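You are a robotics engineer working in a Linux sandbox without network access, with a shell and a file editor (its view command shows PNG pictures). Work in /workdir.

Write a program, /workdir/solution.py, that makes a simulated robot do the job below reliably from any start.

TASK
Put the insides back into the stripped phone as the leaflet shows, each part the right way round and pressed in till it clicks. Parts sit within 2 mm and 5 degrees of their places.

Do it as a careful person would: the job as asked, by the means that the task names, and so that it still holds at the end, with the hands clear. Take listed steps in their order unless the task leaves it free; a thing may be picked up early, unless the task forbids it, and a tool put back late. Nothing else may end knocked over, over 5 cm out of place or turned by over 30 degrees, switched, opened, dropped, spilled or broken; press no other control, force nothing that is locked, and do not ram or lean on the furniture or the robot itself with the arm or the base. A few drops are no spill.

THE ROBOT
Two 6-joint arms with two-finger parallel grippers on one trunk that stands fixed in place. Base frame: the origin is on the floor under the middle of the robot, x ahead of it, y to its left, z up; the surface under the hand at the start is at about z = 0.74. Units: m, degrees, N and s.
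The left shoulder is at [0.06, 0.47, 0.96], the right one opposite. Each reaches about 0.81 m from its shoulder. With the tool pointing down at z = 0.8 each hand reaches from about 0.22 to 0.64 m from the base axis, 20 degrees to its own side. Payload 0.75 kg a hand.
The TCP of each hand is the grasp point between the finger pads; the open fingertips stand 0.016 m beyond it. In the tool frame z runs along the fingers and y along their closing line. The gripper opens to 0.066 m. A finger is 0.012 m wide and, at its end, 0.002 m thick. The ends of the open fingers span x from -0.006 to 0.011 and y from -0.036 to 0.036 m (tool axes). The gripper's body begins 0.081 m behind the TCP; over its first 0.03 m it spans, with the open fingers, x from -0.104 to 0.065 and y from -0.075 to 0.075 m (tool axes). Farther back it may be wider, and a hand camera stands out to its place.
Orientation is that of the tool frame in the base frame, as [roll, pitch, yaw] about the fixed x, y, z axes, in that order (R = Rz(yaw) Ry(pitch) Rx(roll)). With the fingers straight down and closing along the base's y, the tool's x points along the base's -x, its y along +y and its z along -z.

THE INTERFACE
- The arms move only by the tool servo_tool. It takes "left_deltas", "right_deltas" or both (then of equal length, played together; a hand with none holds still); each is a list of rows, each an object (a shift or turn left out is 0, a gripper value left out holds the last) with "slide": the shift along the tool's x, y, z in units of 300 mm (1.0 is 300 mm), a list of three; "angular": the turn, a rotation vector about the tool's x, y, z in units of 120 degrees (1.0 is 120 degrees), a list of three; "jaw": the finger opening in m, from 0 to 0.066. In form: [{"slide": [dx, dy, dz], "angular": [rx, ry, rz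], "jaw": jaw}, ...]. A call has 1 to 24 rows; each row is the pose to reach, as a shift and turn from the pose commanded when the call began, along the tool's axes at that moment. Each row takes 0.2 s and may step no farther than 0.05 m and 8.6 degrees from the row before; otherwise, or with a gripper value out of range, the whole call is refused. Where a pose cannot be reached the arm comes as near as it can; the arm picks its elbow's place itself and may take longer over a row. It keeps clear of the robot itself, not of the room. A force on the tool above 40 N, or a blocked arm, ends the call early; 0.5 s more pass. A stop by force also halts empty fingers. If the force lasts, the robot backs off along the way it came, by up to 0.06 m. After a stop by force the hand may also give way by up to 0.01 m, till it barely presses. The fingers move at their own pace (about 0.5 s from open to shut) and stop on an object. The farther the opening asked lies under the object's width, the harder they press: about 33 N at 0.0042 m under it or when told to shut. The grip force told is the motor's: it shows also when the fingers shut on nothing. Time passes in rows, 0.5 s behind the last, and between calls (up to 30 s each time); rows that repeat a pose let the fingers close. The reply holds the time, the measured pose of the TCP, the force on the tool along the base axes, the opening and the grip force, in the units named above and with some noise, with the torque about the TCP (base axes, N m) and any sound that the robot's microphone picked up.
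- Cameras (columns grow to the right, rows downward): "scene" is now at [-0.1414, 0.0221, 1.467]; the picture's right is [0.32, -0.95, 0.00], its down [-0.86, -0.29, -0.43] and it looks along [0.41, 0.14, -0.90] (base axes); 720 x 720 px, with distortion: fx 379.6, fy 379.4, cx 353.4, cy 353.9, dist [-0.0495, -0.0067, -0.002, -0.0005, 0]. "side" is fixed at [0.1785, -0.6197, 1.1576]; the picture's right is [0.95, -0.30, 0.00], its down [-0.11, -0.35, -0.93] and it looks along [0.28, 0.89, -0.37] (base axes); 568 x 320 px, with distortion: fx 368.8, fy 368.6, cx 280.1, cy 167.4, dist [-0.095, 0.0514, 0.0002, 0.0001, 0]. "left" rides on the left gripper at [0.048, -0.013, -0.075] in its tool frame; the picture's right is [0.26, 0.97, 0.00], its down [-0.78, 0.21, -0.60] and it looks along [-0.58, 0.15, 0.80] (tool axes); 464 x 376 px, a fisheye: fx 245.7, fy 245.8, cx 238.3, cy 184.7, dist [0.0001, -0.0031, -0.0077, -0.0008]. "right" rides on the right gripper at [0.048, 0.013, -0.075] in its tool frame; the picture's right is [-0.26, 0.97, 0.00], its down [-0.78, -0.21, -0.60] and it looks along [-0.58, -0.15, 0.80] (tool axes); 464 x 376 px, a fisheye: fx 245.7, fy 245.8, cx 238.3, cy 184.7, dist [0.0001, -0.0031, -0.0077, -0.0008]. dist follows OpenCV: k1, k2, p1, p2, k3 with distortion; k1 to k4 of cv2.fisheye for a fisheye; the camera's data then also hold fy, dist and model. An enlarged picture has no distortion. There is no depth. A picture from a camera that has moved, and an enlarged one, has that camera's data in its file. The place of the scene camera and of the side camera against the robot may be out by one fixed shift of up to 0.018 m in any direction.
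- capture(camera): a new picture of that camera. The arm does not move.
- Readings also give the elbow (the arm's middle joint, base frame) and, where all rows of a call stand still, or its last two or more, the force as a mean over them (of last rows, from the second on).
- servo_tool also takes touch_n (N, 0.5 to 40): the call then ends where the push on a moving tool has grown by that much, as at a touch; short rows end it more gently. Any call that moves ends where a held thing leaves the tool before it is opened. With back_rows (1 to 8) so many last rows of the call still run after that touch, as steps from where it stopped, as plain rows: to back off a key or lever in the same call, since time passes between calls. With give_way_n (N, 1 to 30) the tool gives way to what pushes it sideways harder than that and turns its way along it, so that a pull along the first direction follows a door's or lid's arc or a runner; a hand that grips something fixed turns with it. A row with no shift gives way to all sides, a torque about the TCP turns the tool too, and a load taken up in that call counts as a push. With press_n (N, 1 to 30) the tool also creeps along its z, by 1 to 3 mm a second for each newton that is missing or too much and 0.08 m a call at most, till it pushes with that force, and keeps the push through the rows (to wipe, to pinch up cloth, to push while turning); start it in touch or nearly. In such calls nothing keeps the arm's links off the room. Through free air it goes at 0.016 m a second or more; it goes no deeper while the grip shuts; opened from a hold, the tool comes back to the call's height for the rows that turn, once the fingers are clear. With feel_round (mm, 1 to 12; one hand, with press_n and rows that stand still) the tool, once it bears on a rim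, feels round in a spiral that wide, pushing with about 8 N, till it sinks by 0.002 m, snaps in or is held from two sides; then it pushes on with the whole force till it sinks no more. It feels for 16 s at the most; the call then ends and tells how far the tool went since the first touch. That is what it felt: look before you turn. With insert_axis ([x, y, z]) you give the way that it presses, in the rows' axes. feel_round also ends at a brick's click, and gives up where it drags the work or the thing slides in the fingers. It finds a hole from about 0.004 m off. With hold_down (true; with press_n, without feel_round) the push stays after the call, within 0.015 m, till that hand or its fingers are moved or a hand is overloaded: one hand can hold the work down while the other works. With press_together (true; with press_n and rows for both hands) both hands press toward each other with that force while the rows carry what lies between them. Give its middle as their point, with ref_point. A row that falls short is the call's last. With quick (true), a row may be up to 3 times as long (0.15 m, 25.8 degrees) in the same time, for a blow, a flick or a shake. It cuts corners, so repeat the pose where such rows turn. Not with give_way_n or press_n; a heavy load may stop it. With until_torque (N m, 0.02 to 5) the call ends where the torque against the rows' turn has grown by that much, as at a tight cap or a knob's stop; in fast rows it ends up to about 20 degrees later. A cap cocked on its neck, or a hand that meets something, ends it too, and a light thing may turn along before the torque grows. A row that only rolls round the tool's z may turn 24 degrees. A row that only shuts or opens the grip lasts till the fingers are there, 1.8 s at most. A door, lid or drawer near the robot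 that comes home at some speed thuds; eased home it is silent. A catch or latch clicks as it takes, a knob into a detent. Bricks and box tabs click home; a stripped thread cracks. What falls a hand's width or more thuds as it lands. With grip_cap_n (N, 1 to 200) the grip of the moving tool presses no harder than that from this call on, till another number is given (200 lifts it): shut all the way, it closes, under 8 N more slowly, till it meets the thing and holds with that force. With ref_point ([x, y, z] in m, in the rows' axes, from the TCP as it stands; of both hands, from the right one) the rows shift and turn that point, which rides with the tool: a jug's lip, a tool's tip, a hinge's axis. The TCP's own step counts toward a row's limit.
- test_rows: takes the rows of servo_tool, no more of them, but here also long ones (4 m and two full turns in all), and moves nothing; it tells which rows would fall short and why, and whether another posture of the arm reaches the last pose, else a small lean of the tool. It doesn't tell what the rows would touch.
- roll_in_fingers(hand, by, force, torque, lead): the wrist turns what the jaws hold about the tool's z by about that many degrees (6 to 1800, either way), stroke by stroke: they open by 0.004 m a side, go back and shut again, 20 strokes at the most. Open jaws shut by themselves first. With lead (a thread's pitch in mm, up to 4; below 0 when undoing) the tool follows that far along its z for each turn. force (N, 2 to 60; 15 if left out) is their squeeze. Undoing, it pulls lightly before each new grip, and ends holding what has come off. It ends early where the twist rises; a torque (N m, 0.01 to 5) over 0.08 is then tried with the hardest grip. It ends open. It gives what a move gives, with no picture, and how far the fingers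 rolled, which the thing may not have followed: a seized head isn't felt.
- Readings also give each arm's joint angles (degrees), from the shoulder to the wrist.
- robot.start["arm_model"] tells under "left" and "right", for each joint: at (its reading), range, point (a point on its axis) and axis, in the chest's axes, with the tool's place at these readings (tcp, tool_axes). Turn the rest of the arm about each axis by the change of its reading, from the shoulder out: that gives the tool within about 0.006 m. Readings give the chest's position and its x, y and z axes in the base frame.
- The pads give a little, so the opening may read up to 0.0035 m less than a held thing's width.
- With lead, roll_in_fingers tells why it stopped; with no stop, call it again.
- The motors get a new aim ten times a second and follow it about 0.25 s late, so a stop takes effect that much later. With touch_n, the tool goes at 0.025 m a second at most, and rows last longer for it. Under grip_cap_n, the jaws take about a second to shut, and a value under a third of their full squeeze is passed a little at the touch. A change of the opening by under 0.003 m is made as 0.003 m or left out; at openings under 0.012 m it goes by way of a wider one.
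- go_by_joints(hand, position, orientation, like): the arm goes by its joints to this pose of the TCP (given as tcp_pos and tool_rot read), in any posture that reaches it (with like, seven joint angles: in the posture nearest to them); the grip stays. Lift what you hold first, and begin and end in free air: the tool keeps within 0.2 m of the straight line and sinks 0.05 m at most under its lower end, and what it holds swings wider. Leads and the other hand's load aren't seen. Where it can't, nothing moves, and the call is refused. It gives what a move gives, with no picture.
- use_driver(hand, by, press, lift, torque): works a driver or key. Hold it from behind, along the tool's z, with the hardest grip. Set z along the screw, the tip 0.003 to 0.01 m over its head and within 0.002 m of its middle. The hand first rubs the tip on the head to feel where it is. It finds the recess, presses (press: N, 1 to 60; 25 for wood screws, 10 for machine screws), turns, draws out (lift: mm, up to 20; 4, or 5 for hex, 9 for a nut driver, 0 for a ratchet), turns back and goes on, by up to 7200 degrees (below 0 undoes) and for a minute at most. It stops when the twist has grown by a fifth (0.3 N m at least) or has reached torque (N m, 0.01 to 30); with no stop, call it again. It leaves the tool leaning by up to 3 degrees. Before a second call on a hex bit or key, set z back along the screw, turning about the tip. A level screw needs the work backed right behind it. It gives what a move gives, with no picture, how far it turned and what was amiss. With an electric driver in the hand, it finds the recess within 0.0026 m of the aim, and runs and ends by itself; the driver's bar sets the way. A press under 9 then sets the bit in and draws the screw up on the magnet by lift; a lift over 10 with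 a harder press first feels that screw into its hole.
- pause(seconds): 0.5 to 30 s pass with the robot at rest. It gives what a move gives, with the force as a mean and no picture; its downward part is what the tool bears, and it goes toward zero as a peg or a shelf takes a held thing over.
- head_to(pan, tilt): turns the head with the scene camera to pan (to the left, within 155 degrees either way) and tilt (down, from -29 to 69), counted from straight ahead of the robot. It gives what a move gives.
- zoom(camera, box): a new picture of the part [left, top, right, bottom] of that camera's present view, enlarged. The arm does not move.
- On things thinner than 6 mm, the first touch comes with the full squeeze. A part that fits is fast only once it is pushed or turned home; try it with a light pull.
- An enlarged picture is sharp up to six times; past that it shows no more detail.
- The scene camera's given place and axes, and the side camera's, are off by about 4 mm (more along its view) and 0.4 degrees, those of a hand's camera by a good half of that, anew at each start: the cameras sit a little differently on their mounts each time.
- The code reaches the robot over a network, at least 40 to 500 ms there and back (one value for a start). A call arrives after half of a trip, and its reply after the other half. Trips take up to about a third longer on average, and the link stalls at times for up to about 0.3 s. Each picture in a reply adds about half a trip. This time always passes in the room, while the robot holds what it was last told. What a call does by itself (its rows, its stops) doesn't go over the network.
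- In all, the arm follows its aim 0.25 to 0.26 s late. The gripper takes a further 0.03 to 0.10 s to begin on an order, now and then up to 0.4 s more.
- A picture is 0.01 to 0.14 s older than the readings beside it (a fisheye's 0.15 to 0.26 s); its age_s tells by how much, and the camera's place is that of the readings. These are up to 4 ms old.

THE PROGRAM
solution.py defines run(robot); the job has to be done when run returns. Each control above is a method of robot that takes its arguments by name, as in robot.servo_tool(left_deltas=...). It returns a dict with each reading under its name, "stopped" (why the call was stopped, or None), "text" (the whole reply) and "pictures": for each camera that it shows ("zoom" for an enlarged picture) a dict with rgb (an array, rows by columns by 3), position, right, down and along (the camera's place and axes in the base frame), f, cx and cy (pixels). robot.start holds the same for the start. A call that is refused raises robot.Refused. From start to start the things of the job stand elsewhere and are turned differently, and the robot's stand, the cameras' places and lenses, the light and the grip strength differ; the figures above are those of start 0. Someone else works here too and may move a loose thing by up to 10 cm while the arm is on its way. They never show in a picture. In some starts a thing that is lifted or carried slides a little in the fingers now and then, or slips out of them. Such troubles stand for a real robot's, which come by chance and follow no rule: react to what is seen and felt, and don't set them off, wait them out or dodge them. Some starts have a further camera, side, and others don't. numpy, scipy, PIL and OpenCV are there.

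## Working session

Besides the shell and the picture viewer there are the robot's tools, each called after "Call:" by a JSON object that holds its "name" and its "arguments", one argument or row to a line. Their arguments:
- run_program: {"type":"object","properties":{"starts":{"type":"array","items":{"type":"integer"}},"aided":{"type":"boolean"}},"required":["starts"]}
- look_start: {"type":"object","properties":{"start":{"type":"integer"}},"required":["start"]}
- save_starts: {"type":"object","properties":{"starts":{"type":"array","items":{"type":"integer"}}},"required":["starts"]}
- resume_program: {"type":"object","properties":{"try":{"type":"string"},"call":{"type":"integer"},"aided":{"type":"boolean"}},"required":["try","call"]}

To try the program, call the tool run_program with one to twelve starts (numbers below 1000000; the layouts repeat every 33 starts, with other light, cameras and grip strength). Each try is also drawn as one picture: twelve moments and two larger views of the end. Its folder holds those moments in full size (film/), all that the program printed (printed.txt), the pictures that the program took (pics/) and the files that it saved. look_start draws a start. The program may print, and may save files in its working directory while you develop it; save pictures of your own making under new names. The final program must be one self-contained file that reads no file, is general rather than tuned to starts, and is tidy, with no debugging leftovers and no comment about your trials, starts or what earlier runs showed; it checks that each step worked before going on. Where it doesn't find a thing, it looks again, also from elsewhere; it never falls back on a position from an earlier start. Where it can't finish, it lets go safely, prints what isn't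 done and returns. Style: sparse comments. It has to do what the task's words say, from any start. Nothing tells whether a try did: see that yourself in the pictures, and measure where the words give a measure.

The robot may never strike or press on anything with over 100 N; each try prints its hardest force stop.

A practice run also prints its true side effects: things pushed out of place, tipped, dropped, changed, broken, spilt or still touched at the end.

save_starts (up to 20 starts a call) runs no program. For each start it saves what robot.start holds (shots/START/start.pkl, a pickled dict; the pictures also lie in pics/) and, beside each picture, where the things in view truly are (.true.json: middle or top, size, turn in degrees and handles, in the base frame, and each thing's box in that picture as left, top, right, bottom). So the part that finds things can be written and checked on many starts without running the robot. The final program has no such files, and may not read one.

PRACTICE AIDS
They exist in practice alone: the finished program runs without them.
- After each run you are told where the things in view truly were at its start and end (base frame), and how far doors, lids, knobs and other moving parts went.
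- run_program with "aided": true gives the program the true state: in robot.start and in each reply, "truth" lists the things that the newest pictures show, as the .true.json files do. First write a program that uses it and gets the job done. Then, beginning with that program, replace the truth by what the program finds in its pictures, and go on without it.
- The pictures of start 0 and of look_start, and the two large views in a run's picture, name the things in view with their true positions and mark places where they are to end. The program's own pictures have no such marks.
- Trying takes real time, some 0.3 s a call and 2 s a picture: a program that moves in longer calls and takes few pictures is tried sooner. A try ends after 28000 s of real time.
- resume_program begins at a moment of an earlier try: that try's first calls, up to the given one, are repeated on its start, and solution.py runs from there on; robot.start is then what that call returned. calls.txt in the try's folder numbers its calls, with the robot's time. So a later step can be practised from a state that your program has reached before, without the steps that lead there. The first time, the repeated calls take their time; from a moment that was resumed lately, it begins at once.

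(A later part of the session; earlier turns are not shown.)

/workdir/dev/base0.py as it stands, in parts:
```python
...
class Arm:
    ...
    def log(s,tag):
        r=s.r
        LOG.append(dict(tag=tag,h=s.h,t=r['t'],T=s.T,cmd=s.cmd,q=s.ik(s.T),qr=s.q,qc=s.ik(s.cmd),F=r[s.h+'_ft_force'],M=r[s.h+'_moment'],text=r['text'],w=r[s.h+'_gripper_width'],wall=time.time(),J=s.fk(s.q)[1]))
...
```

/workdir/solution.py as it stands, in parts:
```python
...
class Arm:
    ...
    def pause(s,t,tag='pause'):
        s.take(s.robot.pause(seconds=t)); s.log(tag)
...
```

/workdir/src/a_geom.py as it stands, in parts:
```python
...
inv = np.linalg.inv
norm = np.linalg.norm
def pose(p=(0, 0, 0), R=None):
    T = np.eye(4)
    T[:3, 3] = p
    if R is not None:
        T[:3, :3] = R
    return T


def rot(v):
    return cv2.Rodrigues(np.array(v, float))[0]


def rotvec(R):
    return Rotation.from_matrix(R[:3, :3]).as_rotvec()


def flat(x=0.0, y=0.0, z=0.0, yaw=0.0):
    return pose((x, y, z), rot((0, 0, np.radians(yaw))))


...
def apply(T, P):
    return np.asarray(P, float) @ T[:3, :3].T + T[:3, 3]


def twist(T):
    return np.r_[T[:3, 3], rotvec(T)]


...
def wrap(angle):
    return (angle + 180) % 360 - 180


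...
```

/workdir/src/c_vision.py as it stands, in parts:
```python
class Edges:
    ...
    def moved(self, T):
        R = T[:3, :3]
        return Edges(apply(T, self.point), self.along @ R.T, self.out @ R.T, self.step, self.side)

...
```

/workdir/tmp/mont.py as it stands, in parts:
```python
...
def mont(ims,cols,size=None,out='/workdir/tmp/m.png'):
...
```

```bash
cd /workdir && cat dev/base0.py && cat dev/e6.py && cat tmp/mont.py tmp/lay.py tmp/reach.py
```

```text
import numpy as np, cv2, pickle, time
from scipy.spatial.transform import Rotation as Rot
def T_(R=None,p=None):
    T=np.eye(4)
    if R is not None: T[:3,:3]=R
    if p is not None: T[:3,3]=p
    return T
inv=np.linalg.inv
def rv(v): return Rot.from_rotvec(v).as_matrix()
def Rz(d): return rv([0,0,np.radians(d)])
DOWN=np.diag([-1.,1,-1])
LOG=[]
class Arm:
    def __init__(s,robot,h):
        s.robot,s.h=robot,h
        m=robot.start['arm_model'][h]; k=[0,1,3,4,5,6]
        s.q0=np.radians(m['at'])[k]; s.pt=np.array(m['point'])[k]*1000+np.array(robot.start['chest position'])*1000
        s.ax=np.array(m['axis'])[k]; s.ax/=np.linalg.norm(s.ax,axis=1)[:,None]
        s.T0=T_(Rot.from_matrix(np.array(m['tool_axes']).T).as_matrix(),np.array(m['tcp'])*1000+np.array(robot.start['chest position'])*1000)
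        s.take(robot.start); s.cmd=T_(DOWN,s.T[:3,3])
    def take(s,r):
        s.r=r
        s.T=T_(Rot.from_euler('xyz',r[s.h+'_tool_rot'],degrees=True).as_matrix(),np.array(r[s.h+'_tcp_pos'])*1000)
        s.q=np.radians(r[s.h+'_joint angles'])[[0,1,3,4,5,6]]
    def fk(s,q):
        T=np.eye(4);A=[];P=[]
        for a,p,d in zip(s.ax,s.pt,q-s.q0):
            A.append(T[:3,:3]@a);P.append(T[:3,:3]@p+T[:3,3])
            R=rv(a*d);T=T@T_(R,p-R@p)
        T=T@s.T0
        return T,np.vstack([np.cross(A,T[:3,3]-np.array(P)).T,np.array(A).T])
    def ik(s,T):
        q=s.q.copy()
        for _ in range(12):
            F,J=s.fk(q)
            q+=np.clip(np.linalg.solve(J,np.r_[T[:3,3]-F[:3,3],Rot.from_matrix(T[:3,:3]@F[:3,:3].T).as_rotvec()]),-.3,.3)
        return q
    def play(s,poses,jaw=None,tag='',**kw):
        rows=[]
        for P in poses:
            D=inv(s.cmd)@P
            row={'slide':list(D[:3,3]/300),'angular':list(Rot.from_matrix(D[:3,:3]).as_rotvec(degrees=True)/120)}
            if jaw is not None: row['jaw']=jaw/1000
            rows.append(row)
        r=s.robot.servo_tool(**{s.h+'_deltas':rows},**kw)
        s.cmd=poses[-1].copy(); s.take(r); s.log(tag); return r
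    def log(s,tag):
        r=s.r
        LOG.append(dict(tag=tag,h=s.h,t=r['t'],T=s.T,cmd=s.cmd,q=s.ik(s.T),qr=s.q,qc=s.ik(s.cmd),F=r[s.h+'_ft_force'],M=r[s.h+'_moment'],text=r['text'],w=r[s.h+'_gripper_width'],wall=time.time(),J=s.fk(s.q)[1]))
    def go(s,T,jaw=None,tag='go',**kw):
        D=inv(s.cmd)@T; w=Rot.from_matrix(D[:3,:3]).as_rotvec()
        n=int(max(np.linalg.norm(D[:3,3])/30,np.degrees(np.linalg.norm(w))/7))+1
        P=[s.cmd@T_(rv(w*(i+1)/n),D[:3,3]*(i+1)/n) for i in range(n)]
        for i in range(0,n,24): r=s.play(P[i:i+24],jaw,tag,**kw)
        return r
    def pause(s,t,tag='pause'):
        s.take(s.robot.pause(seconds=t)); s.log(tag)
    def shot(s,box,tag,cam=None):
        p=s.robot.zoom(camera=cam or s.h,box=box)['pictures']['zoom'] if box else s.robot.capture(camera=cam or s.h)['pictures'][cam or s.h]
        s.log(tag); LOG[-1]['pic']=p; LOG[-1]['cam']=cam or s.h; LOG[-1]['box']=box
        return p
def save(): pickle.dump(LOG,open('log.pkl','wb'))
def campose(h):
    s=-1 if h=='left' else 1
    R=np.array([[-s*0.26,0.97,0],[-0.78,-s*0.21,-0.60],[-0.58,-s*0.15,0.80]]).T
    return T_(Rot.from_matrix(R).as_matrix(),[48,13*s,-75])
def fbox(A,X):
    C=inv(A.T@campose(A.h)); c=np.array(X)@C[:3,:3].T+C[:3,3]
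    p=A.robot.start['pictures'][A.h]
    r=np.hypot(c[:,0],c[:,1]);th=np.arctan2(r,c[:,2])
    u=c[:,:2]*(th/r)[:,None]*p['f']+[p['cx'],p['cy']]
    lo=np.clip(u.min(0),0,[440,350]);hi=np.clip(u.max(0),lo+20,[464,376])
    return [int(v) for v in (*lo,*hi)]
def sq(c,w,h): return [np.array(c)+[a*w/2,b*h/2,0] for a in(-1,1) for b in (-1,1)]
def run(robot):
    L,R=Arm(robot,'left'),Arm(robot,'right')
    L.log('start');R.log('start')
    R.go(T_(DOWN,[330,-350,1000]))
    c=np.array([60+594*.745,470-594*.667,830])
    P=lambda *d,yaw=0:T_(Rz(yaw)@DOWN,c+d)
    L.go(P(0,0,0));L.go(P(0,0,12));c=c+[0,0,12];L.pause(1)
    for st in (0.01,0.04,0.08,0.15,0.3,1,3):
        for k in range(10): L.play([P(0,0,st*((j+1)%2)) for j in range(8)],tag=f's{st}')
    def gj(T,tag):
        r=robot.go_by_joints(hand='left',position=list(T[:3,3]/1000),orientation=list(Rot.from_matrix(T[:3,:3]).as_euler('xyz',degrees=True)),like=L.r['left_joint angles'])
        L.cmd=T;L.take(r);L.log(tag)
    for k in range(20): gj(P(0,0,.5*(k%2)),'gj')
    for k in list(range(1,21))+list(range(19,-1,-1)): gj(P(k*.25,k*.25,0),'gjramp')
    for k in list(range(1,21))+list(range(19,-1,-1)):
        a=L.cmd[0,3]-c[0];L.play([P(x,x,0) for x in np.linspace(a,k*.25,11)[1:]],tag='slowramp')
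    save()
import sys,cv2,numpy as np
def mont(ims,cols,size=None,out='/workdir/tmp/m.png'):
    if size: ims=[cv2.resize(i,(size,int(size*i.shape[0]/i.shape[1])),interpolation=cv2.INTER_AREA) for i in ims]
    H=max(i.shape[0] for i in ims);W=max(i.shape[1] for i in ims)
    rows=(len(ims)+cols-1)//cols
    o=np.zeros((rows*H,cols*W,3),np.uint8)
    for k,i in enumerate(ims):
        if i.ndim==2: i=cv2.cvtColor(i,cv2.COLOR_GRAY2BGR)
        o[k//cols*H:k//cols*H+i.shape[0],k%cols*W:k%cols*W+i.shape[1]]=i
    cv2.imwrite(out,o)
if __name__=='__main__':
    mont([cv2.imread(f) for f in sys.argv[4:]],int(sys.argv[2]),int(sys.argv[3]),'/workdir/tmp/'+sys.argv[1]+'.png')
import json,glob,pickle,numpy as np
def truth(s):
    t={}
    for f in glob.glob(f'/workdir/shots/{s}/pics/*.true.json'):
        for th in json.load(open(f))['things']:
            if th['name'] not in t or 'size' in th: t[th['name']]=th
    return t
if __name__=='__main__':
  rel={}
  for s in range(33):
    t=truth(s)
    d=pickle.load(open(f'shots/{s}/start.pkl','rb'))
    o=f'{s:2d} '
    for n in ['stripped phone frame','long parts rest','short parts rest']:
        th=t.get(n)
        o+=f" {th['centre']} {th.get('yaw')}" if th else ' none'
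    print(o,len(t),d['left_tcp_pos'],d['right_tcp_pos'],d['head pan, tilt'],'side' in d['pictures'],[n for n in t if 'size' not in t[n]])
    for n,th in t.items():
        if 'size' not in th: print('    ',th)
        if 'rest' in n or 'frame' in n or 'yaw' not in th or sum('rest' in k for k in t)<2: continue
        r=min([t[k] for k in t if 'rest' in k],key=lambda r:np.hypot(*(np.array(r['centre'])-th['centre'])[:2]))
        a=np.radians(r['yaw']);R=np.array([[np.cos(a),-np.sin(a)],[np.sin(a),np.cos(a)]])
        rel.setdefault(n,[]).append([*(R.T@(np.array(th['centre'])-r['centre'])[:2]*1000),th['yaw']-r['yaw'],(th['foot_top_z'][1]-th['foot_top_z'][0])*1000,(th['foot_top_z'][0]-r['foot_top_z'][0])*1000])
  for n,v in rel.items(): print(n,len(v),np.mean(v,0).round(2),np.std(v,0).round(2))
from lay import *
exec(open('/workdir/src/a_geom.py').read())
PL={'mb':(-45,-9.5,34,46,0,36,0,0),'cb':(67,0,11,54,1,-48,35,0),'ear':(-68.5,1,9,22,0,-50,0,0),'front':(-68.5,-22,9,16,0,-14,0,0),'main':(-65,24.5,15,18,0,45,-80,0),'wide':(-49,24.5,13,18,0,-45,-80,0),'zoom':(-34.5,24.5,12,18,0,0,-80,90),'ls':(53,-15,13,34,1,-45,-45,0),'motor':(53,19,13,24,1,0,-45,90),'bat':(9.5,0,68,58,1,26,35,0),'shield':(-45,-9.5,32,44,0,36,80,0),'cover':(60,0,25,56,1,44,-45,0),'coil':(9.5,0,46,46,0,-34,80,0)}
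def layout(s):
    t=truth(s);F=lambda n:flat(*(np.array(t[n]['centre'][:2])*1000),t[n]['foot_top_z'][0]*1000,t[n]['yaw'])
    return (F('stripped phone frame') if s!=28 else flat(420,120,766,-88)),F('main board')@flat(-36,0),F('phone battery')@flat(-26,-35)
SH={'L':np.array([60,470,960.]),'R':np.array([60,-470,960.])}
def need(h,T,ax,off,lim):
    d=np.array([0,-1,0.]) if ax=='x' else np.array([-1. if h=='L' else 1,0,0])
    for t in range(0,90):
        w=apply(T,d*(off+218*np.sin(np.radians(t)))+[0,0,5+218*np.cos(np.radians(t))])
        if norm(w-SH[h])<lim: return t
    return 99
if __name__=='__main__':
  rows=[]
  for s in range(33):
    P,A,B=layout(s);o=f'{s:2d} {P[0,3]:.0f},{P[1,3]:3.0f}'
    for n in ('mb','zoom','bat','motor','cb'):
        x,y,w,l=PL[n][:4];T=P@flat(x,y)
        o+=f' |{n} {norm((T[:3,3]-SH["L"])[:2]):.0f} '+' '.join(f'{need(h,T,ax,(l if ax=="x" else w)/2-5,590):2d}' for h in 'LR' for ax in 'xy')
    rows.append((norm((P[:3,3]-SH['L'])[:2]),o))
  for _,o in sorted(rows)[::2]+sorted(rows)[-6::2]: print(o)
```

View /workdir/start0/pics/000_scene.png

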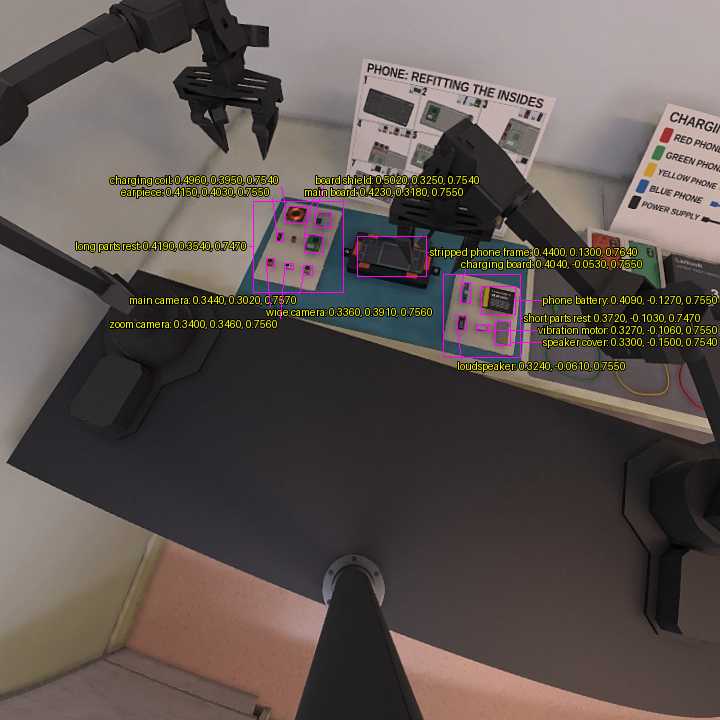

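```bash
cd /workdir && cat tmp/ba.py && cat tmp/ba_phone.py && cat tmp/ba_fing2.py && cat dev/e4.py | head -60; ls runs/008_start0 runs/008_start0/pics | head -60
```

```text
import pickle,sys
exec(open('/workdir/src/a_geom.py').read());exec(open('/workdir/src/c_vision.py').read())
from mont import mont
np.set_printoptions(precision=2,suppress=True,linewidth=200)
def campic(p): return pose(np.array(p['position'])*1000,Rotation.from_matrix(np.c_[p['right'],p['down'],p['along']]).as_matrix())
def draw(v,E,T,found=None,k=1):
    im=cv2.resize(np.ascontiguousarray(v.rgb[...,::-1]),None,fx=k,fy=k)
    s=Scan(v,E,T,.5)
    if len(s.index):
      w=s.nearest(s.shift(T)[0],.12)[1]
      for u,ww in zip(s.uv,w): cv2.circle(im,tuple((((u+.5)*k-.5)*16).astype(int)),12,(0,255,0) if ww>.2 else (0,0,255),-1,cv2.LINE_AA,4)
    return im
def ba(groups,build,par,sd,reaches=(1.2,.8,.5,.5,.5),prior=None):
    # groups: [views,T]; build(par,like)->(Edges,boxes)
    names=list(par);x=np.array([par[n] for n in names],float);x0=x.copy();n=len(x)
    sdv=np.array([sd.get(k,2.) for k in names])
    for reach in reaches:
        like=dict(zip(names,x));E,boxes=build(like,like)
        dP=np.stack([(build(dict(zip(names,x+1e-4*np.eye(n)[k])),like)[0].point-E.point)/1e-4 for k in range(n)],2)
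        S=[];xs=x.copy()
        for gi,(vs,T) in enumerate(groups):
            eye=inv(T)[:3,3];vis=np.ones(len(E),bool)
            for b in boxes: vis&=~hidden_by(b[:2],b[2] if len(b)>2 else np.eye(4),E.point,eye)
            for v in vs:
                s=Scan(v,E[vis],T,reach)
                if len(s.index): S.append((gi,s,np.flatnonzero(vis)[s.index]))
        for sigma in np.geomspace(reach/2,max(reach/6,.08),5):
            N=n+6*len(groups);A=np.eye(N)*1e-6;b=np.zeros(N)
            A[:n,:n]+=np.diag(sdv**-2.);b[:n]=(x0-x)/sdv**2;res=[]
            for gi,s,idx in S:
                s.edges.point=E.point[idx]+dP[idx]@(x-xs)
                sh,J=s.shift(groups[gi][1]);gap,w=s.nearest(sh,sigma);res+=list(gap[w>.2]/s.scale);w=w/(.5+.04*s.scale)**2
                JJ=np.c_[np.einsum('ni,nik->nk',J[:,:3],dP[idx]),J];ii=np.r_[:n,n+6*gi:n+6*gi+6]
                A[np.ix_(ii,ii)]+=JJ.T@(JJ*w[:,None]);b[ii]+=JJ.T@(gap*w)
            d=np.linalg.solve(A,b);x+=d[:n]
            for gi,g in enumerate(groups): g[1]=g[1]@untwist(d[n+6*gi:n+6*gi+6])
    print('rms mm',np.std(res),len(res))
    return dict(zip(names,x)),dict(zip(names,np.sqrt(np.diag(inv(A))[:n])))
def rnd(slab,like,z,sp,step=(0,0,0),side=0):
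    e=Edges.round(like,z,sp,step,side)
    e.point[:,:2]=(e.point[:,:2]-like[:2])*np.array(slab[2:4])/like[2:4]+slab[:2]
    return e
from ba import *
L=pickle.load(open('/workdir/runs/008_start0/log.pkl','rb'))
PK={'main':(-65.5,24.8,15.8,18.8),'wide':(-49.4,24.8,13.8,18.8),'zoom':(-34.8,24.8,12.8,18.8),'ear':(-69,1.1,9.8,22.8),'front':(-68.9,-22,9.8,16.8),'mb':(-45.3,-9.4,34.8,46.8),'bat':(9.4,0,68.8,58.8),'motor':(53.2,19.2,13.8,24.8),'ls':(53.2,-15,13.8,34.8),'cb':(67.2,0,11.8,54.8)}
par={f'{k}{i}':v[i] for k,v in PK.items() for i in range(4)}
par.update(zr=4,iw=147.6,ih=69.6,zb=4,bx=55,by=43.5,bw=24,bh=12,ex=83,ew=12,eh=40,hw=190,hh=110,hz=0,sx=108,sd=9,sz=-14)
def build(p,l):
    f=lambda g,*a,**k:rnd(g(p),g(l),*a,**k)
    E=[f(lambda p:[p[f'{k}{i}'] for i in range(4)]+[0],p['zr'],1,(1,1,1)) for k in PK]
    E+=[f(lambda p:[152,74,0,0][2:]+[152,74,5],7.5,1,(1,-2,0)),f(lambda p:[0,0,p['iw'],p['ih'],3],7.5,1)]
    E+=[f(lambda p:[a*p['bx'],b*p['by'],p['bw'],p['bh'],1],p['zb'],1,(-1,0,0)) for a in(-1,1) for b in(-1,1)]
    E+=[f(lambda p:[a*p['ex'],0,p['ew'],p['eh'],1],p['zb'],1,(-1,0,0)) for a in(-1,1)]
    E+=[f(lambda p:[0,0,p['hw'],p['hh'],6],p['hz'],3)]
    E+=[f(lambda p:[a*p['sx'],0,p['sd'],p['sd'],9],p['sz'],1,(-1,-1,-1)) for a in(-1,1)]
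    B=[((-75.9,-36.9,0),(75.9,-35,7.4)),((-75.9,35,0),(75.9,36.9,7.4)),((-75.9,-36.9,0),(-74,36.9,7.4)),((74,-36.9,0),(75.9,36.9,7.4)),((-94,-54,-20),(94,54,-1))]
    return Edges.join(E),B
G=[]
for yaw in (0,90,-90):
    P=[l['pic'] for l in L if l['tag']==f'phone|{yaw}'];V=[View(p) for p in P]
    T0=inv(campic(P[0]))@flat(440,130,760,-86);E=build(par,par)[0]
    rs=np.random.default_rng(0)
    best=max((Fit(V[:1],E[::3],T0@flat(*rs.normal(0,5,3)),5,(20,20,20,4,4,4)) for _ in range(40)),key=lambda f:f.share)
    f=Fit(V,E,best.T,1.2,(20,20,20,4,4,4));print(best.share,f.share,twist(inv(T0)@f.T)*[1,1,1,57.3,57.3,57.3]);G.append([V,f.T])
p,s=ba(G,build,par,{})
for k in PK: print(k,np.array([p[f'{k}{i}'] for i in range(4)]))
print({k:(round(float(v),2),round(float(s[k]),2)) for k,v in p.items() if not k[-1].isdigit()})
E=build(p,p)[0]
mont([draw(g[0][i],E,g[1]) for g in G[:2] for i in (0,1,6)],3)
from ba import *
L=pickle.load(open('/workdir/runs/008_start0/log.pkl','rb'))
TIP=pose((4,0,16),np.diag([-1.,1,-1]))
def mount(s): return inv(TIP)@pose([48,-13*s,-75],Rotation.from_matrix([[s*.256,-.7755,-.5772],[.9667,s*.2053,s*.153],[0,-.5971,.8022]]).as_matrix())
def fing(w,p):
    a,t,g,sn,sf,so,si=p;E=[]
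    for s in(-1,1):
        y=s*(w/2+g);inner=(0,-s,si)
        for p0,d,out,side,n in (((-a,y+s*t,0),np.array((-sn,s*so,1))*22,(-1,s,0),0,22),((-a,y,0),(0,s*t,0),(-1,0,-1),0,3),((-a,y,0),(2*a,0,0),inner,1,16),((a,y,0),np.array((sf,s*si,1))*22,inner,1,22),((-a,y,0),np.array((-sn,s*si,1))*22,inner,-1,22)):
            k=(np.arange(n)+1)/(n+1);E.append(Edges(p0+k[:,None]*np.array(d),np.tile(d/norm(d),(n,1)),np.tile(out,(n,1))*1.,np.ones((n,3)),np.full(n,side)))
    return Edges.join(E)
p=np.array([4.9,1.2,0,.19,.42,.48,.12]);Ts={'left':inv(mount(1))@flat(-.3,-.4,-1.7),'right':inv(mount(-1))}
P=[(l['h'],View(l['pic']),l['w']*1000) for l in L if l['tag'][:3]=='jaw' and l['box']]
h,v,w=P[6];Ts['right']=max((Fit([v],fing(w,p),Ts['right']@flat(*np.random.randn(3)*2),3,(5,5,5,.1,.1,.1)) for _ in range(20)),key=lambda f:f.share).T
for reach in (1.5,1,.7,.5,.5,.4,.4):
  for sigma in (reach/2,reach/4):
    A=np.eye(19)*1e-3;b=np.zeros(19);res=[]
    for o,h,s in((7,'left',1),(13,'right',-1)):
        A[o+3:o+6,o+3:o+6]+=np.eye(3)/np.radians(.15)**2;b[o+3:o+6]+=rotvec(inv(Ts[h])@inv(mount(s)))/np.radians(.15)**2
    for h,v,w in P:
        E=fing(w,p);dP=np.stack([(fing(w,p+1e-5*e).point-E.point)/1e-5 for e in np.eye(7)],2)
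        s=Scan(v,E,Ts[h],reach);sh,J=s.shift(Ts[h]);gap,wt=s.nearest(sh,sigma);res+=list(gap[wt>.1]/s.scale)
        o=7 if h=='left' else 13;JJ=np.c_[np.einsum('ni,nik->nk',J[:,:3],dP[s.index]),J];ii=np.r_[:7,o:o+6]
        A[np.ix_(ii,ii)]+=JJ.T@(JJ*wt[:,None]);b[ii]+=JJ.T@(gap*wt)
    d=np.linalg.solve(A,b);p+=d[:7];Ts['left']=Ts['left']@untwist(d[7:13]);Ts['right']=Ts['right']@untwist(d[13:])
print(p.round(3).tolist(),np.std(res),len(res))
for h,s in(('left',1),('right',-1)): print(twist(mount(s)@Ts[h])*[1,1,1,57.3,57.3,57.3])
for h,v,w in P:
    f=Fit([v],fing(w,p),Ts[h],1,(5,5,5,.1,.1,.1));print(w,round(f.share,2),twist(inv(Ts[h])@f.T)[:3])
def run(robot):
    T={t['name']:t for t in robot.start['truth']}
    L,R=Arm(robot,'left'),Arm(robot,'right')
    L.log('start');R.log('start')
    R.go(T_(DOWN,[330,-350,1000]))
    C=lambda n:np.array(T[n]['centre'])*1000
    L.shot([440,175,510,235],'leaflet','scene')
    for A,rest,names in ((L,'long parts rest',['main board','earpiece','front camera','main camera','wide camera','zoom camera','board shield','charging coil']),(R,'short parts rest',['charging board','loudspeaker','vibration motor','phone battery','speaker cover'])):
        for yaw in (0,-70,70):
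            for n in names:
                Rm=Rz(yaw)@DOWN
                A.go(T_(Rm,C(n)+Rm[:,0]*70+[0,0,55]));A.pause(.7)
                w=max(T[n]['size'])*1000*.7+18
                A.shot(fbox(A,sq(C(n)+[0,4,0],w,w)),f'{n}|{yaw}')
                A.shot([110,20,370,260],f'{n}|{yaw}')
    R.go(T_(DOWN,[330,-350,1000]))
    L.go(T_(DOWN,[470,300,880]))
    L.go(T_(DOWN,[500,20,850]));L.pause(.7)
    L.shot([150,130,330,290],'leaflet')
    L.go(T_(DOWN,[500,200,880]));L.pause(.7)
    L.shot([150,130,330,310],'leaflet')
    save()
runs/008_start0:
calls.txt
film
film.png
log.pkl
pics
printed.txt
solution.py

runs/008_start0/pics:
000_left.json
000_left.png
000_right.json
000_right.png
000_scene.json
000_scene.png
000_side.json
000_side.png
006_zoom.json
006_zoom.png
007_zoom.json
007_zoom.png
008_zoom.json
008_zoom.png
009_zoom.json
009_zoom.png
010_zoom.json
010_zoom.png
011_zoom.json
011_zoom.png
012_zoom.json
012_zoom.png
017_zoom.json
017_zoom.png
018_zoom.json
018_zoom.png
019_zoom.json
019_zoom.png
020_zoom.json
020_zoom.png
021_zoom.json
021_zoom.png
022_zoom.json
022_zoom.png
023_zoom.json
023_zoom.png
029_zoom.json
029_zoom.png
030_zoom.json
030_zoom.png
031_zoom.json
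031_zoom.png
032_zoom.json
032_zoom.png
033_zoom.json
033_zoom.png
034_zoom.json
034_zoom.png
035_zoom.json
035_zoom.png
```

```bash
cd /workdir/tmp && cat > v1.py <<'E'
from ba import *
L=pickle.load(open('/workdir/runs/008_start0/log.pkl','rb'))
import collections
print(collections.Counter(l['tag'] for l in L if 'pic' in l))
P=[l for l in L if l['tag']=='phone|0']
print([l['box'] for l in P])
Q=[l for l in L if l['tag']=='phone|90']
J=[l for l in L if l['tag'][:3]=='jaw']
mont([l['pic']['rgb'][...,::-1] for l in (P[0],P[1],Q[0],Q[6],J[0],J[3])],3)
E
python3 v1.py
```

```text
Counter({'phone|0': 7, 'phone|90': 7, 'phone|-90': 7, 'jaw|66': 4, 'jaw|45': 4, 'jaw|25': 4, 'jaw|10': 4, 'main board|0': 2, 'earpiece|0': 2, 'front camera|0': 2, 'main camera|0': 2, 'wide camera|0': 2, 'zoom camera|0': 2, 'board shield|0': 2, 'charging coil|0': 2, 'main board|-90': 2, 'earpiece|-90': 2, 'front camera|-90': 2, 'main camera|-90': 2, 'wide camera|-90': 2, 'zoom camera|-90': 2, 'board shield|-90': 2, 'charging coil|-90': 2, 'charging board|0': 2, 'loudspeaker|0': 2, 'vibration motor|0': 2, 'phone battery|0': 2, 'speaker cover|0': 2, 'charging board|90': 2, 'loudspeaker|90': 2, 'vibration motor|90': 2, 'phone battery|90': 2, 'speaker cover|90': 2, 'long parts rest|0': 1, 'long parts rest|-90': 1, 'short parts rest|0': 1, 'short parts rest|90': 1})
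[[100, 0, 404, 174], [127, 0, 223, 58], [121, 46, 206, 117], [206, 0, 309, 80], [194, 58, 288, 135], [288, 21, 379, 106], [269, 80, 357, 153]]
```

View /workdir/tmp/m.png

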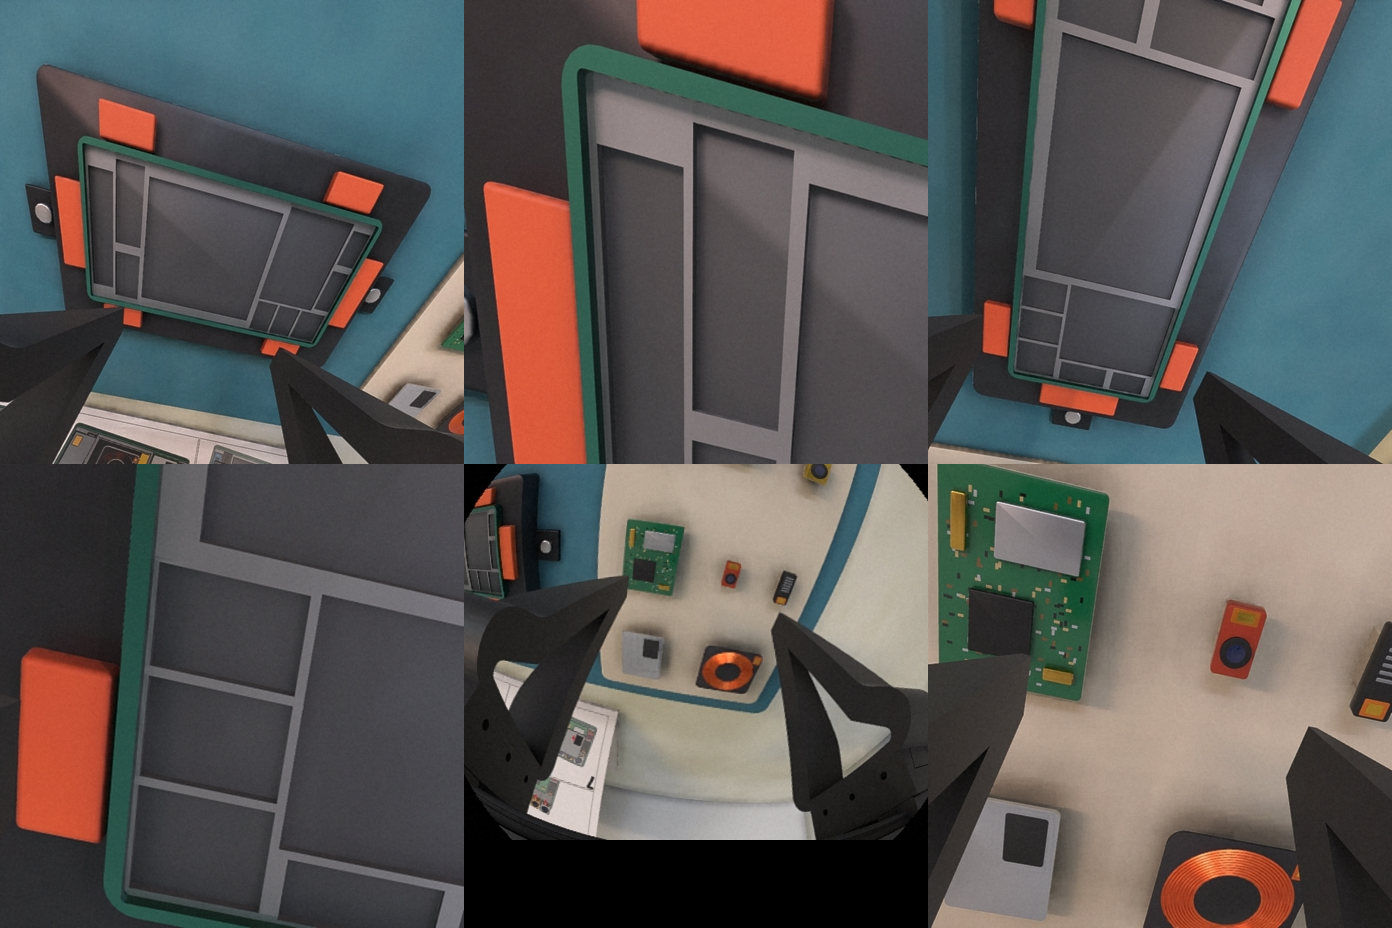

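```bash
cd /workdir && python3 - <<'E'
import pickle,numpy as np
np.set_printoptions(precision=3,suppress=True,linewidth=200)
L=pickle.load(open('runs/011_start0/log.pkl','rb'))
g=[l for l in L if l['tag']=='gjramp']
print(g[0]['text'])
for l in g[::2]: print(np.degrees(l['q']-g[0]['q']),np.degrees(l['q']-l['qc']),l['F'])
d=pickle.load(open('shots/0/start.pkl','rb'))
print(d.keys()); print(d['arm_model']['left'])
print({k:v for k,v in d['pictures']['left'].items() if k!='rgb'})
L=pickle.load(open('runs/008_start0/log.pkl','rb'))
print({k:v for k,v in [l for l in L if 'pic' in l][0]['pic'].items() if k!='rgb'})
E
```

```text
t: 177.1
left_tcp_pos: [0.499, 0.0774, 0.8227]
left_tool_rot: [178.8, -1.4, -180.0]
left_ft_force: [4.2, -3.5, 0.4]
left_moment: [0.1, 0.08, -0.01]
left_gripper_width: 0.0659
left_gripper_force: 0.0
left_joint angles: [41.8, 64.1, 0.0, 28.8, 0.1, 89.0, 41.7]
left_elbow: [0.281, 0.2729, 1.0379]
right_tcp_pos: [0.3352, -0.3499, 1.0002]
right_tool_rot: [-179.8, -1.0, -180.0]
right_ft_force: [2.2, 1.7, -0.3]
right_moment: [0.02, -0.14, -0.01]
right_gripper_width: 0.0659
right_gripper_force: 0.0
right_joint angles: [23.5, -9.2, 0.0, 111.8, 0.2, 78.4, 23.4]
right_elbow: [0.07, -0.4659, 1.266]
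chest position: [-0.0, 0.0001, 0.9602]
chest axes: [[1.0, 0.0, 0.0], [0.0, 1.0, 0.0], [0.0, 0.0, 1.0]]
head pan, tilt: [18.7, 64.7]
[0. 0. 0. 0. 0. 0.] [-0.011  1.248  1.233  0.038 -0.637 -0.027] [4.2, -3.5, 0.4]
[ 0.043 -0.069  0.214 -0.073 -0.079  0.045] [ 0.101  1.153  1.499 -0.035 -0.742  0.086] [4.2, -4.6, 0.6]
[ 0.022  0.181 -0.279 -0.007  0.24   0.02 ] [ 0.147  1.374  1.06   0.031 -0.45   0.129] [-1.9, 1.8, -0.7]
[ 0.001  0.144 -0.206 -0.008  0.203 -0.001] [ 0.195  1.31   1.188  0.03  -0.514  0.176] [1.4, -0.4, 0.1]
[-0.026  0.154 -0.226 -0.009  0.213 -0.028] [ 0.236  1.291  1.225  0.029 -0.532  0.217] [0.3, -0.5, -0.1]
[-0.066  0.264 -0.407 -0.01   0.284 -0.068] [ 0.264  1.372  1.102  0.028 -0.489  0.246] [-1.0, 0.5, -0.4]
[-0.169  0.166 -0.231 -0.014  0.207 -0.171] [ 0.229  1.245  1.336  0.024 -0.596  0.211] [-1.0, 0.1, -0.4]
[-0.237  0.193 -0.284 -0.016  0.233 -0.238] [ 0.229  1.24   1.344  0.022 -0.6    0.211] [-1.1, 0.6, -0.6]
[-0.298  0.268 -0.395 -0.018  0.269 -0.299] [ 0.236  1.284  1.295  0.02  -0.595  0.218] [-0.9, 0.4, -0.1]
[-0.394  0.116 -0.17  -0.022  0.196 -0.396] [ 0.208  1.101  1.583  0.017 -0.699  0.19 ] [-0.9, 0.7, 0.1]
[-0.421  0.127 -0.192 -0.023  0.207 -0.423] [ 0.18   1.112  1.561  0.016 -0.688  0.163] [-0.3, 1.3, 0.2]
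[-0.428  0.131 -0.203 -0.014  0.073 -0.428] [ 0.106  1.148  1.487  0.024 -0.791  0.09 ] [-3.9, 3.1, -0.9]
[-0.428  0.131 -0.203 -0.014  0.073 -0.428] [ 0.038  1.179  1.425  0.024 -0.76   0.022] [-3.5, 2.5, 0.1]
[-0.429  0.043 -0.028 -0.014 -0.014 -0.429] [-0.031  1.121  1.54   0.024 -0.817 -0.047] [0.1, 0.7, -0.7]
[-0.43  -0.044  0.145 -0.014 -0.1   -0.43 ] [-0.1    1.064  1.654  0.024 -0.874 -0.116] [3.6, -3.7, 0.0]
[-0.435  0.09  -0.121 -0.014  0.032 -0.435] [-0.174  1.227  1.33   0.024 -0.713 -0.19 ] [-1.9, 1.7, -0.1]
[-0.387  0.027  0.004 -0.016 -0.031 -0.487] [-0.194  1.193  1.399  0.022 -0.747 -0.309] [0.1, 0.5, -0.5]
[-0.294 -0.095  0.265 -0.01  -0.17  -0.294] [-0.169  1.099  1.604  0.029 -0.859 -0.185] [2.2, -0.8, -0.6]
[-0.245 -0.073  0.203 -0.011 -0.129 -0.345] [-0.188  1.148  1.488  0.027 -0.792 -0.304] [1.7, -0.6, 0.3]
[-0.192 -0.094  0.244 -0.006 -0.15  -0.192] [-0.202  1.154  1.477  0.032 -0.787 -0.219] [1.9, 0.0, 0.4]
dict_keys(['stopped', 'text', 't', 'left_tcp_pos', 'left_tool_rot', 'left_ft_force', 'left_moment', 'left_gripper_width', 'left_gripper_force', 'left_joint angles', 'left_elbow', 'right_tcp_pos', 'right_tool_rot', 'right_ft_force', 'right_moment', 'right_gripper_width', 'right_gripper_force', 'right_joint angles', 'right_elbow', 'chest position', 'chest axes', 'head pan, tilt', 'pictures', 'arm_model'])
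{'at': [19.59, -13.33, 0.01, 103.97, 0.0, 89.91, 19.51], 'range': [[-175.0, 175.0], [-104.0, 70.0], [0.0, 0.0], [2.0, 178.0], [-175.0, 175.0], [-105.0, 126.0], [-175.0, 175.0]], 'point': [[0.06, 0.47, -0.048], [0.06, 0.47, 0.0], [0.06, 0.47, 0.0], [0.0494, 0.4738, 0.3056], [0.2379, 0.4067, 0.3034], [0.3321, 0.3732, 0.3023], [0.3311, 0.3735, 0.1976]], 'axis': [[0.0, 0.0, -1.0], [0.3353, 0.9421, 0.0], [0.0, 0.0, 0.0], [0.3353, 0.9421, 0.0], [-0.942, 0.3353, 0.0112], [0.3353, 0.9421, 0.0], [0.009, -0.0032, 1.0]], 'slides': [False, False, False, False, False, False, False], 'tcp': [0.3303, 0.3738, 0.1026], 'tool_axes': [[-1.0, 0.0006, 0.0082], [0.0006, 1.0, 0.0032], [-0.0082, 0.0032, -1.0]]}
{'position': array([0.283, 0.36 , 1.14 ]), 'right': array([-0.255,  0.967,  0.005]), 'down': array([0.78 , 0.203, 0.592]), 'along': array([ 0.571,  0.155, -0.806]), 'f': 245.7, 'cx': 238.3, 'cy': 184.7, 'fy': 245.8, 'dist': array([ 0.   , -0.003, -0.008, -0.001]), 'model': 'fisheye', 'age_s': 0.246}
{'position': array([0.418, 0.117, 0.917]), 'right': array([-0.255,  0.967,  0.004]), 'down': array([0.778, 0.203, 0.594]), 'along': array([ 0.573,  0.155, -0.805]), 'f': 240.8, 'cx': 200.2, 'cy': 383.8, 'age_s': 0.235}
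```

```bash
cd /workdir
cat > src/d_arm.py <<'E'
TIP = pose((4, 0, 16), np.diag([-1.0, 1, -1]))
JOINTS = [0, 1, 3, 4, 5, 6]


def turn(axis, u, v):
    return np.arctan2(axis @ np.cross(u, v), u @ v - (axis @ u) * (axis @ v))


class Chain:
    """An arm's kinematics, out to the tip frame: between the fingertips, z up the fingers, y across."""

    def __init__(self, model, chest):
        self.at, self.range = np.radians(model["at"])[JOINTS], np.radians(model["range"])[JOINTS]
        self.point = apply(chest, 1000 * np.array(model["point"])[JOINTS])
        self.axis = np.array(model["axis"])[JOINTS] @ chest[:3, :3].T
        self.axis /= norm(self.axis, axis=1, keepdims=True)
        axes = Rotation.from_matrix(np.transpose(model["tool_axes"])).as_matrix()
        self.home = chest @ pose(1000 * np.array(model["tcp"]), axes) @ TIP
        self.shoulder, self.wrist = self.point[1], apply(inv(self.home), self.point[4])

    def links(self, q):
        T, axes, points = np.eye(4), [], []
        for axis, point, angle in zip(self.axis, self.point, q - self.at):
            axes.append(T[:3, :3] @ axis)
            points.append(apply(T, point))
            R = rot(axis * angle)
            T = T @ pose(point - R @ point, R)
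        return T @ self.home, np.array(axes), np.array(points)

    def solve(self, T):
        """Joint angles for a tip pose, or None where it is out of reach."""
        a, upper, fore = self.axis, self.point[2] - self.shoulder, self.point[4] - self.point[2]
        w = apply(T, self.wrist) - self.shoulder
        bend = (w @ w - upper @ upper - fore @ fore) / (2 * norm(upper) * norm(fore))
        if abs(bend) > 0.975:
            return None
        d = np.zeros(6)
        d[0] = turn(a[0], upper + fore, w)
        d[2] = np.arccos(bend) - turn(a[2], upper, fore)
        d[1] = turn(a[1], upper + rot(a[2] * d[2]) @ fore, rot(-a[0] * d[0]) @ w)
        R = (rot(a[0] * d[0]) @ rot(a[1] * d[1]) @ rot(a[2] * d[2])).T @ T[:3, :3] @ self.home[:3, :3].T
        d[4] = np.arccos(np.clip(a[3] @ R @ a[5], -1, 1)) - turn(a[4], a[3], a[5])
        d[3] = turn(a[3], rot(a[4] * d[4]) @ a[5], R @ a[5])
        d[5] = turn(a[5], a[4], (rot(a[3] * d[3]) @ rot(a[4] * d[4])).T @ R @ a[4])
        q = np.radians(wrap(np.degrees(self.at + d)))
        return q if np.all((q > self.range[:, 0] + 0.02) & (q < self.range[:, 1] - 0.02)) else None


class Arm(Chain):
    """Drives the readings to a pose, allowing for the band within which each joint sticks."""

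    def __init__(self, robot, hand):
        start = robot.start
        super().__init__(start["arm_model"][hand],
                         pose(1000 * np.array(start["chest position"]), np.transpose(start["chest axes"])))
        self.robot, self.hand = robot, hand
        self.lag = np.radians([[-0.2, 0.0, -0.3, -0.3, 0.3, -0.3], [0.2, 2.2, 0.3, 0.3, 0.7, 0.3]])
        self.going = np.zeros(6)
        self.read(start)
        self.aim = self.q - self.lag.mean(0)

    def read(self, reply):
        def value(name):
            return np.array(reply[f"{self.hand}_{name}"], float)

        self.reply, self.angles, self.force = reply, value("joint angles"), value("ft_force")
        self.width, self.squeeze = 1000 * value("gripper_width"), value("gripper_force")
        tcp = pose(1000 * value("tcp_pos"), Rotation.from_euler("xyz", value("tool_rot"), degrees=True).as_matrix())
        q = np.radians(self.angles[JOINTS])
        T, axes, points = self.links(q)
        T = T @ inv(TIP)
        elbow = np.cross(axes, points[2] - points).T * (np.arange(6) < 2)
        J = np.vstack([np.cross(axes, T[:3, 3] - points).T, elbow, np.degrees(axes.T), np.degrees(np.eye(6))])
        off = np.r_[(tcp - T)[:3, 3], 1000 * value("elbow") - points[2], np.degrees(rotvec(tcp @ inv(T))), np.zeros(6)]
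        self.q = q + np.linalg.lstsq(J, off, rcond=None)[0]
        self.tip = self.links(self.q)[0]

    def command(self, aim):
        T, before = self.links(aim)[0] @ inv(TIP), self.q
        like = self.angles.copy()
        like[JOINTS] = np.degrees(aim)
        self.read(self.robot.go_by_joints(
            hand=self.hand, position=(T[:3, 3] / 1000).tolist(), like=like.tolist(),
            orientation=Rotation.from_matrix(T[:3, :3]).as_euler("xyz", degrees=True).tolist()))
        self.aim, moved, lag = aim, self.q - before, self.q - aim
        for i in np.flatnonzero(np.abs(moved) > np.radians([0.02, 0.02, 0.03, 0.06, 0.06, 0.12])):
            self.going[i] = np.sign(moved[i])
            if np.abs(moved).max() < 0.05:
                self.lag[int(moved[i] < 0), i] = lag[i]
        if np.abs(moved).max() < 0.05:
            self.lag = np.array([np.minimum(self.lag[0], lag), np.maximum(self.lag[1], lag)])

    def step(self, change):
        lag = np.where(change > 0, self.lag[0], self.lag[1])
        self.command(np.where(change == 0, self.aim, self.q + change - lag))

    def error(self, T, point):
        return np.r_[apply(T, point) - apply(self.tip, point), np.degrees(rotvec(T @ inv(self.tip)))]

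    def nudge(self, T, within, point=(0, 0, 0)):
        """One step toward T by the joints that are worth unsticking for it."""
        _, axes, points = self.links(self.q)
        J = np.vstack([np.cross(axes, apply(self.tip, point) - points).T, np.degrees(axes.T)]) / np.c_[within]
        error = self.error(T, point) / within
        scatter = norm(J, axis=0) * (self.lag[1] - self.lag[0])
        best, lowest = np.zeros(6), np.inf
        for code in range(1, 64):
            free = (code >> np.arange(6)) & 1 > 0
            change = np.zeros(6)
            change[free] = np.linalg.lstsq(J[:, free], error, rcond=None)[0]
            cost = norm(J @ change - error) ** 2 + norm(scatter * free * np.where(change * self.going > 0, 0.005, 0.04)) ** 2
            if cost < lowest:
                best, lowest = change, cost
        self.step(best)
E
cat > dev/logmix.py <<'E'
import pickle,time
LOG=[]
def save(): pickle.dump(LOG,open('log.pkl','wb'))
np.set_printoptions(precision=2,suppress=True,linewidth=200)
E
cat > dev/e7.py <<'E'
def run(robot):
    L,R=Arm(robot,'left'),Arm(robot,'right')
    def log(A,tag,T): LOG.append(dict(tag=tag,t=A.reply['t'],q=A.q,aim=A.aim,lag=A.lag.copy(),e=A.error(T,(0,0,0)),F=A.force,wall=time.time()))
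    R.step(R.solve(flat(330,-350,980))-R.q)
    rs=np.random.default_rng(0);tol=np.array([.1,.1,.15,.6,.6,.25])
    for c in (flat(420,320,800),flat(440,150,800,-90),flat(470,75,790)):
        L.step(L.solve(c)-L.q);log(L,'far',c)
        for k in range(2): L.read(robot.pause(seconds=.5));log(L,'pause',c)
        for k in range(8):
            T=c@flat(*rs.normal(0,[3,3,3,1] if k%2 else [.5,.5,.5,.3])) if k%2 or k==0 else T@flat(*rs.normal(0,[.4,.4,.4,.3]))
            log(L,'new',T)
            for i in range(12):
                if np.all(np.abs(L.error(T,(0,0,0)))<tol): break
                L.nudge(T,tol);log(L,'n',T)
            L.read(robot.pause(seconds=.5));log(L,'pause',T)
    save()
E
cat src/a_geom.py src/d_arm.py dev/logmix.py dev/e7.py > solution.py
python3 - <<'E'
import pickle
exec(open('/workdir/solution.py').read())
class Rb: pass
for s in (0,5,9):
    Rb.start=pickle.load(open(f'/workdir/shots/{s}/start.pkl','rb'))
    for h in ('left','right'):
        A=Arm(Rb,h)
        T=flat(420,200 if h=='left' else -200,770,40)@pose(R=rot((0,.3,0)))
        q=A.solve(T);print(np.degrees(q),twist(inv(T)@A.links(q)[0]),np.degrees(A.q-A.at))
for z in (750,765,780):
  print(z,max(r for r in range(400,620) if A.solve(flat(60+r,-470,z)) is not None))
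E
```

```text
[28.82 38.34 89.41 18.61 59.99 58.31] [-0.03  0.04 -0.01  0.    0.   -0.  ] [ 0.   -0.05  0.08 -0.   -0.09  0.01]
[37.26 46.19 73.83 -0.83 77.21 -2.48] [-0.02 -0.09 -0.    0.    0.   -0.  ] [ 0.02  0.01  0.06 -0.01 -0.03 -0.01]
[28.81 38.3  89.4  18.59 60.04 58.33] [ 0.04 -0.01  0.01 -0.   -0.    0.  ] [-0.01 -0.01  0.01 -0.01 -0.01 -0.04]
[37.27 46.17 73.78 -0.83 77.27 -2.47] [-0.02 -0.02  0.   -0.   -0.    0.  ] [-0.    0.02 -0.04  0.03  0.04  0.02]
[28.82 38.25 89.52 18.61 59.97 58.31] [ 0.05  0.    0.01  0.    0.   -0.  ] [ 0.08 -0.08  0.11 -0.02 -0.05  0.04]
[37.31 46.16 73.83 -0.83 77.23 -2.45] [-0.08 -0.04 -0.   -0.    0.   -0.  ] [ 0.03  0.02 -0.02 -0.03 -0.03  0.02]
750 593
765 595
780 596
```

Call:
{"name": "run_program", "arguments": {
  "starts": [0],
  "aided": true
}}

```text
start 0: the program ran to its end; ended at 261 s after 320 calls; force stops 0; side effects: none; picture: runs/012_start0/film.png
truly, at the start (base frame, m): main board middle [0.423, 0.318, 0.755], turned -85.0 degrees; charging board middle [0.404, -0.053, 0.755], turned -86.0 degrees; earpiece middle [0.415, 0.403, 0.755], turned -85.0 degrees; front camera middle [0.418, 0.368, 0.756], turned -85.0 degrees; main camera middle [0.344, 0.302, 0.757], turned -85.0 degrees; wide camera middle [0.336, 0.391, 0.756], turned -85.0 degrees; zoom camera middle [0.34, 0.346, 0.756], turned 5.0 degrees; loudspeaker middle [0.324, -0.061, 0.755], turned -86.0 degrees; vibration motor middle [0.327, -0.106, 0.755], turned 4.0 degrees; phone battery middle [0.409, -0.127, 0.755], turned -86.0 degrees; board shield middle [0.502, 0.325, 0.754], turned -85.0 degrees; speaker cover middle [0.33, -0.15, 0.754], turned -86.0 degrees; charging coil middle [0.496, 0.395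, 0.754], turned -85.0 degrees; stripped phone frame middle [0.44, 0.13, 0.764], turned -86.0 degrees; short parts rest middle [0.372, -0.103, 0.747], turned -86.0 degrees; long parts rest middle [0.419, 0.354, 0.747], turned -85.0 degrees
truly, at the end (base frame, m): main board middle [0.423, 0.318, 0.755], turned -85.0 degrees; charging board middle [0.404, -0.053, 0.755], turned -86.0 degrees; earpiece middle [0.415, 0.403, 0.755], turned -85.0 degrees; front camera middle [0.418, 0.368, 0.756], turned -85.0 degrees; main camera middle [0.344, 0.302, 0.757], turned -85.0 degrees; wide camera middle [0.336, 0.391, 0.756], turned -85.0 degrees; zoom camera middle [0.34, 0.346, 0.756], turned 5.0 degrees; loudspeaker middle [0.324, -0.061, 0.755], turned -86.0 degrees; vibration motor middle [0.327, -0.106, 0.755], turned 4.0 degrees; phone battery middle [0.409, -0.127, 0.755], turned -86.0 degrees; board shield middle [0.502, 0.325, 0.754], turned -85.0 degrees; speaker cover middle [0.33, -0.15, 0.754], turned -86.0 degrees; charging coil middle [0.496, 0.395, 0.754], turned -85.0 degrees; stripped phone frame middle [0.44, 0.13, 0.764], turned -86.0 degrees; short parts rest middle [0.372, -0.103, 0.747], turned -86.0 degrees; leaflet middle [0.7, 0.099, 0.871], turned -89.0 degrees
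```

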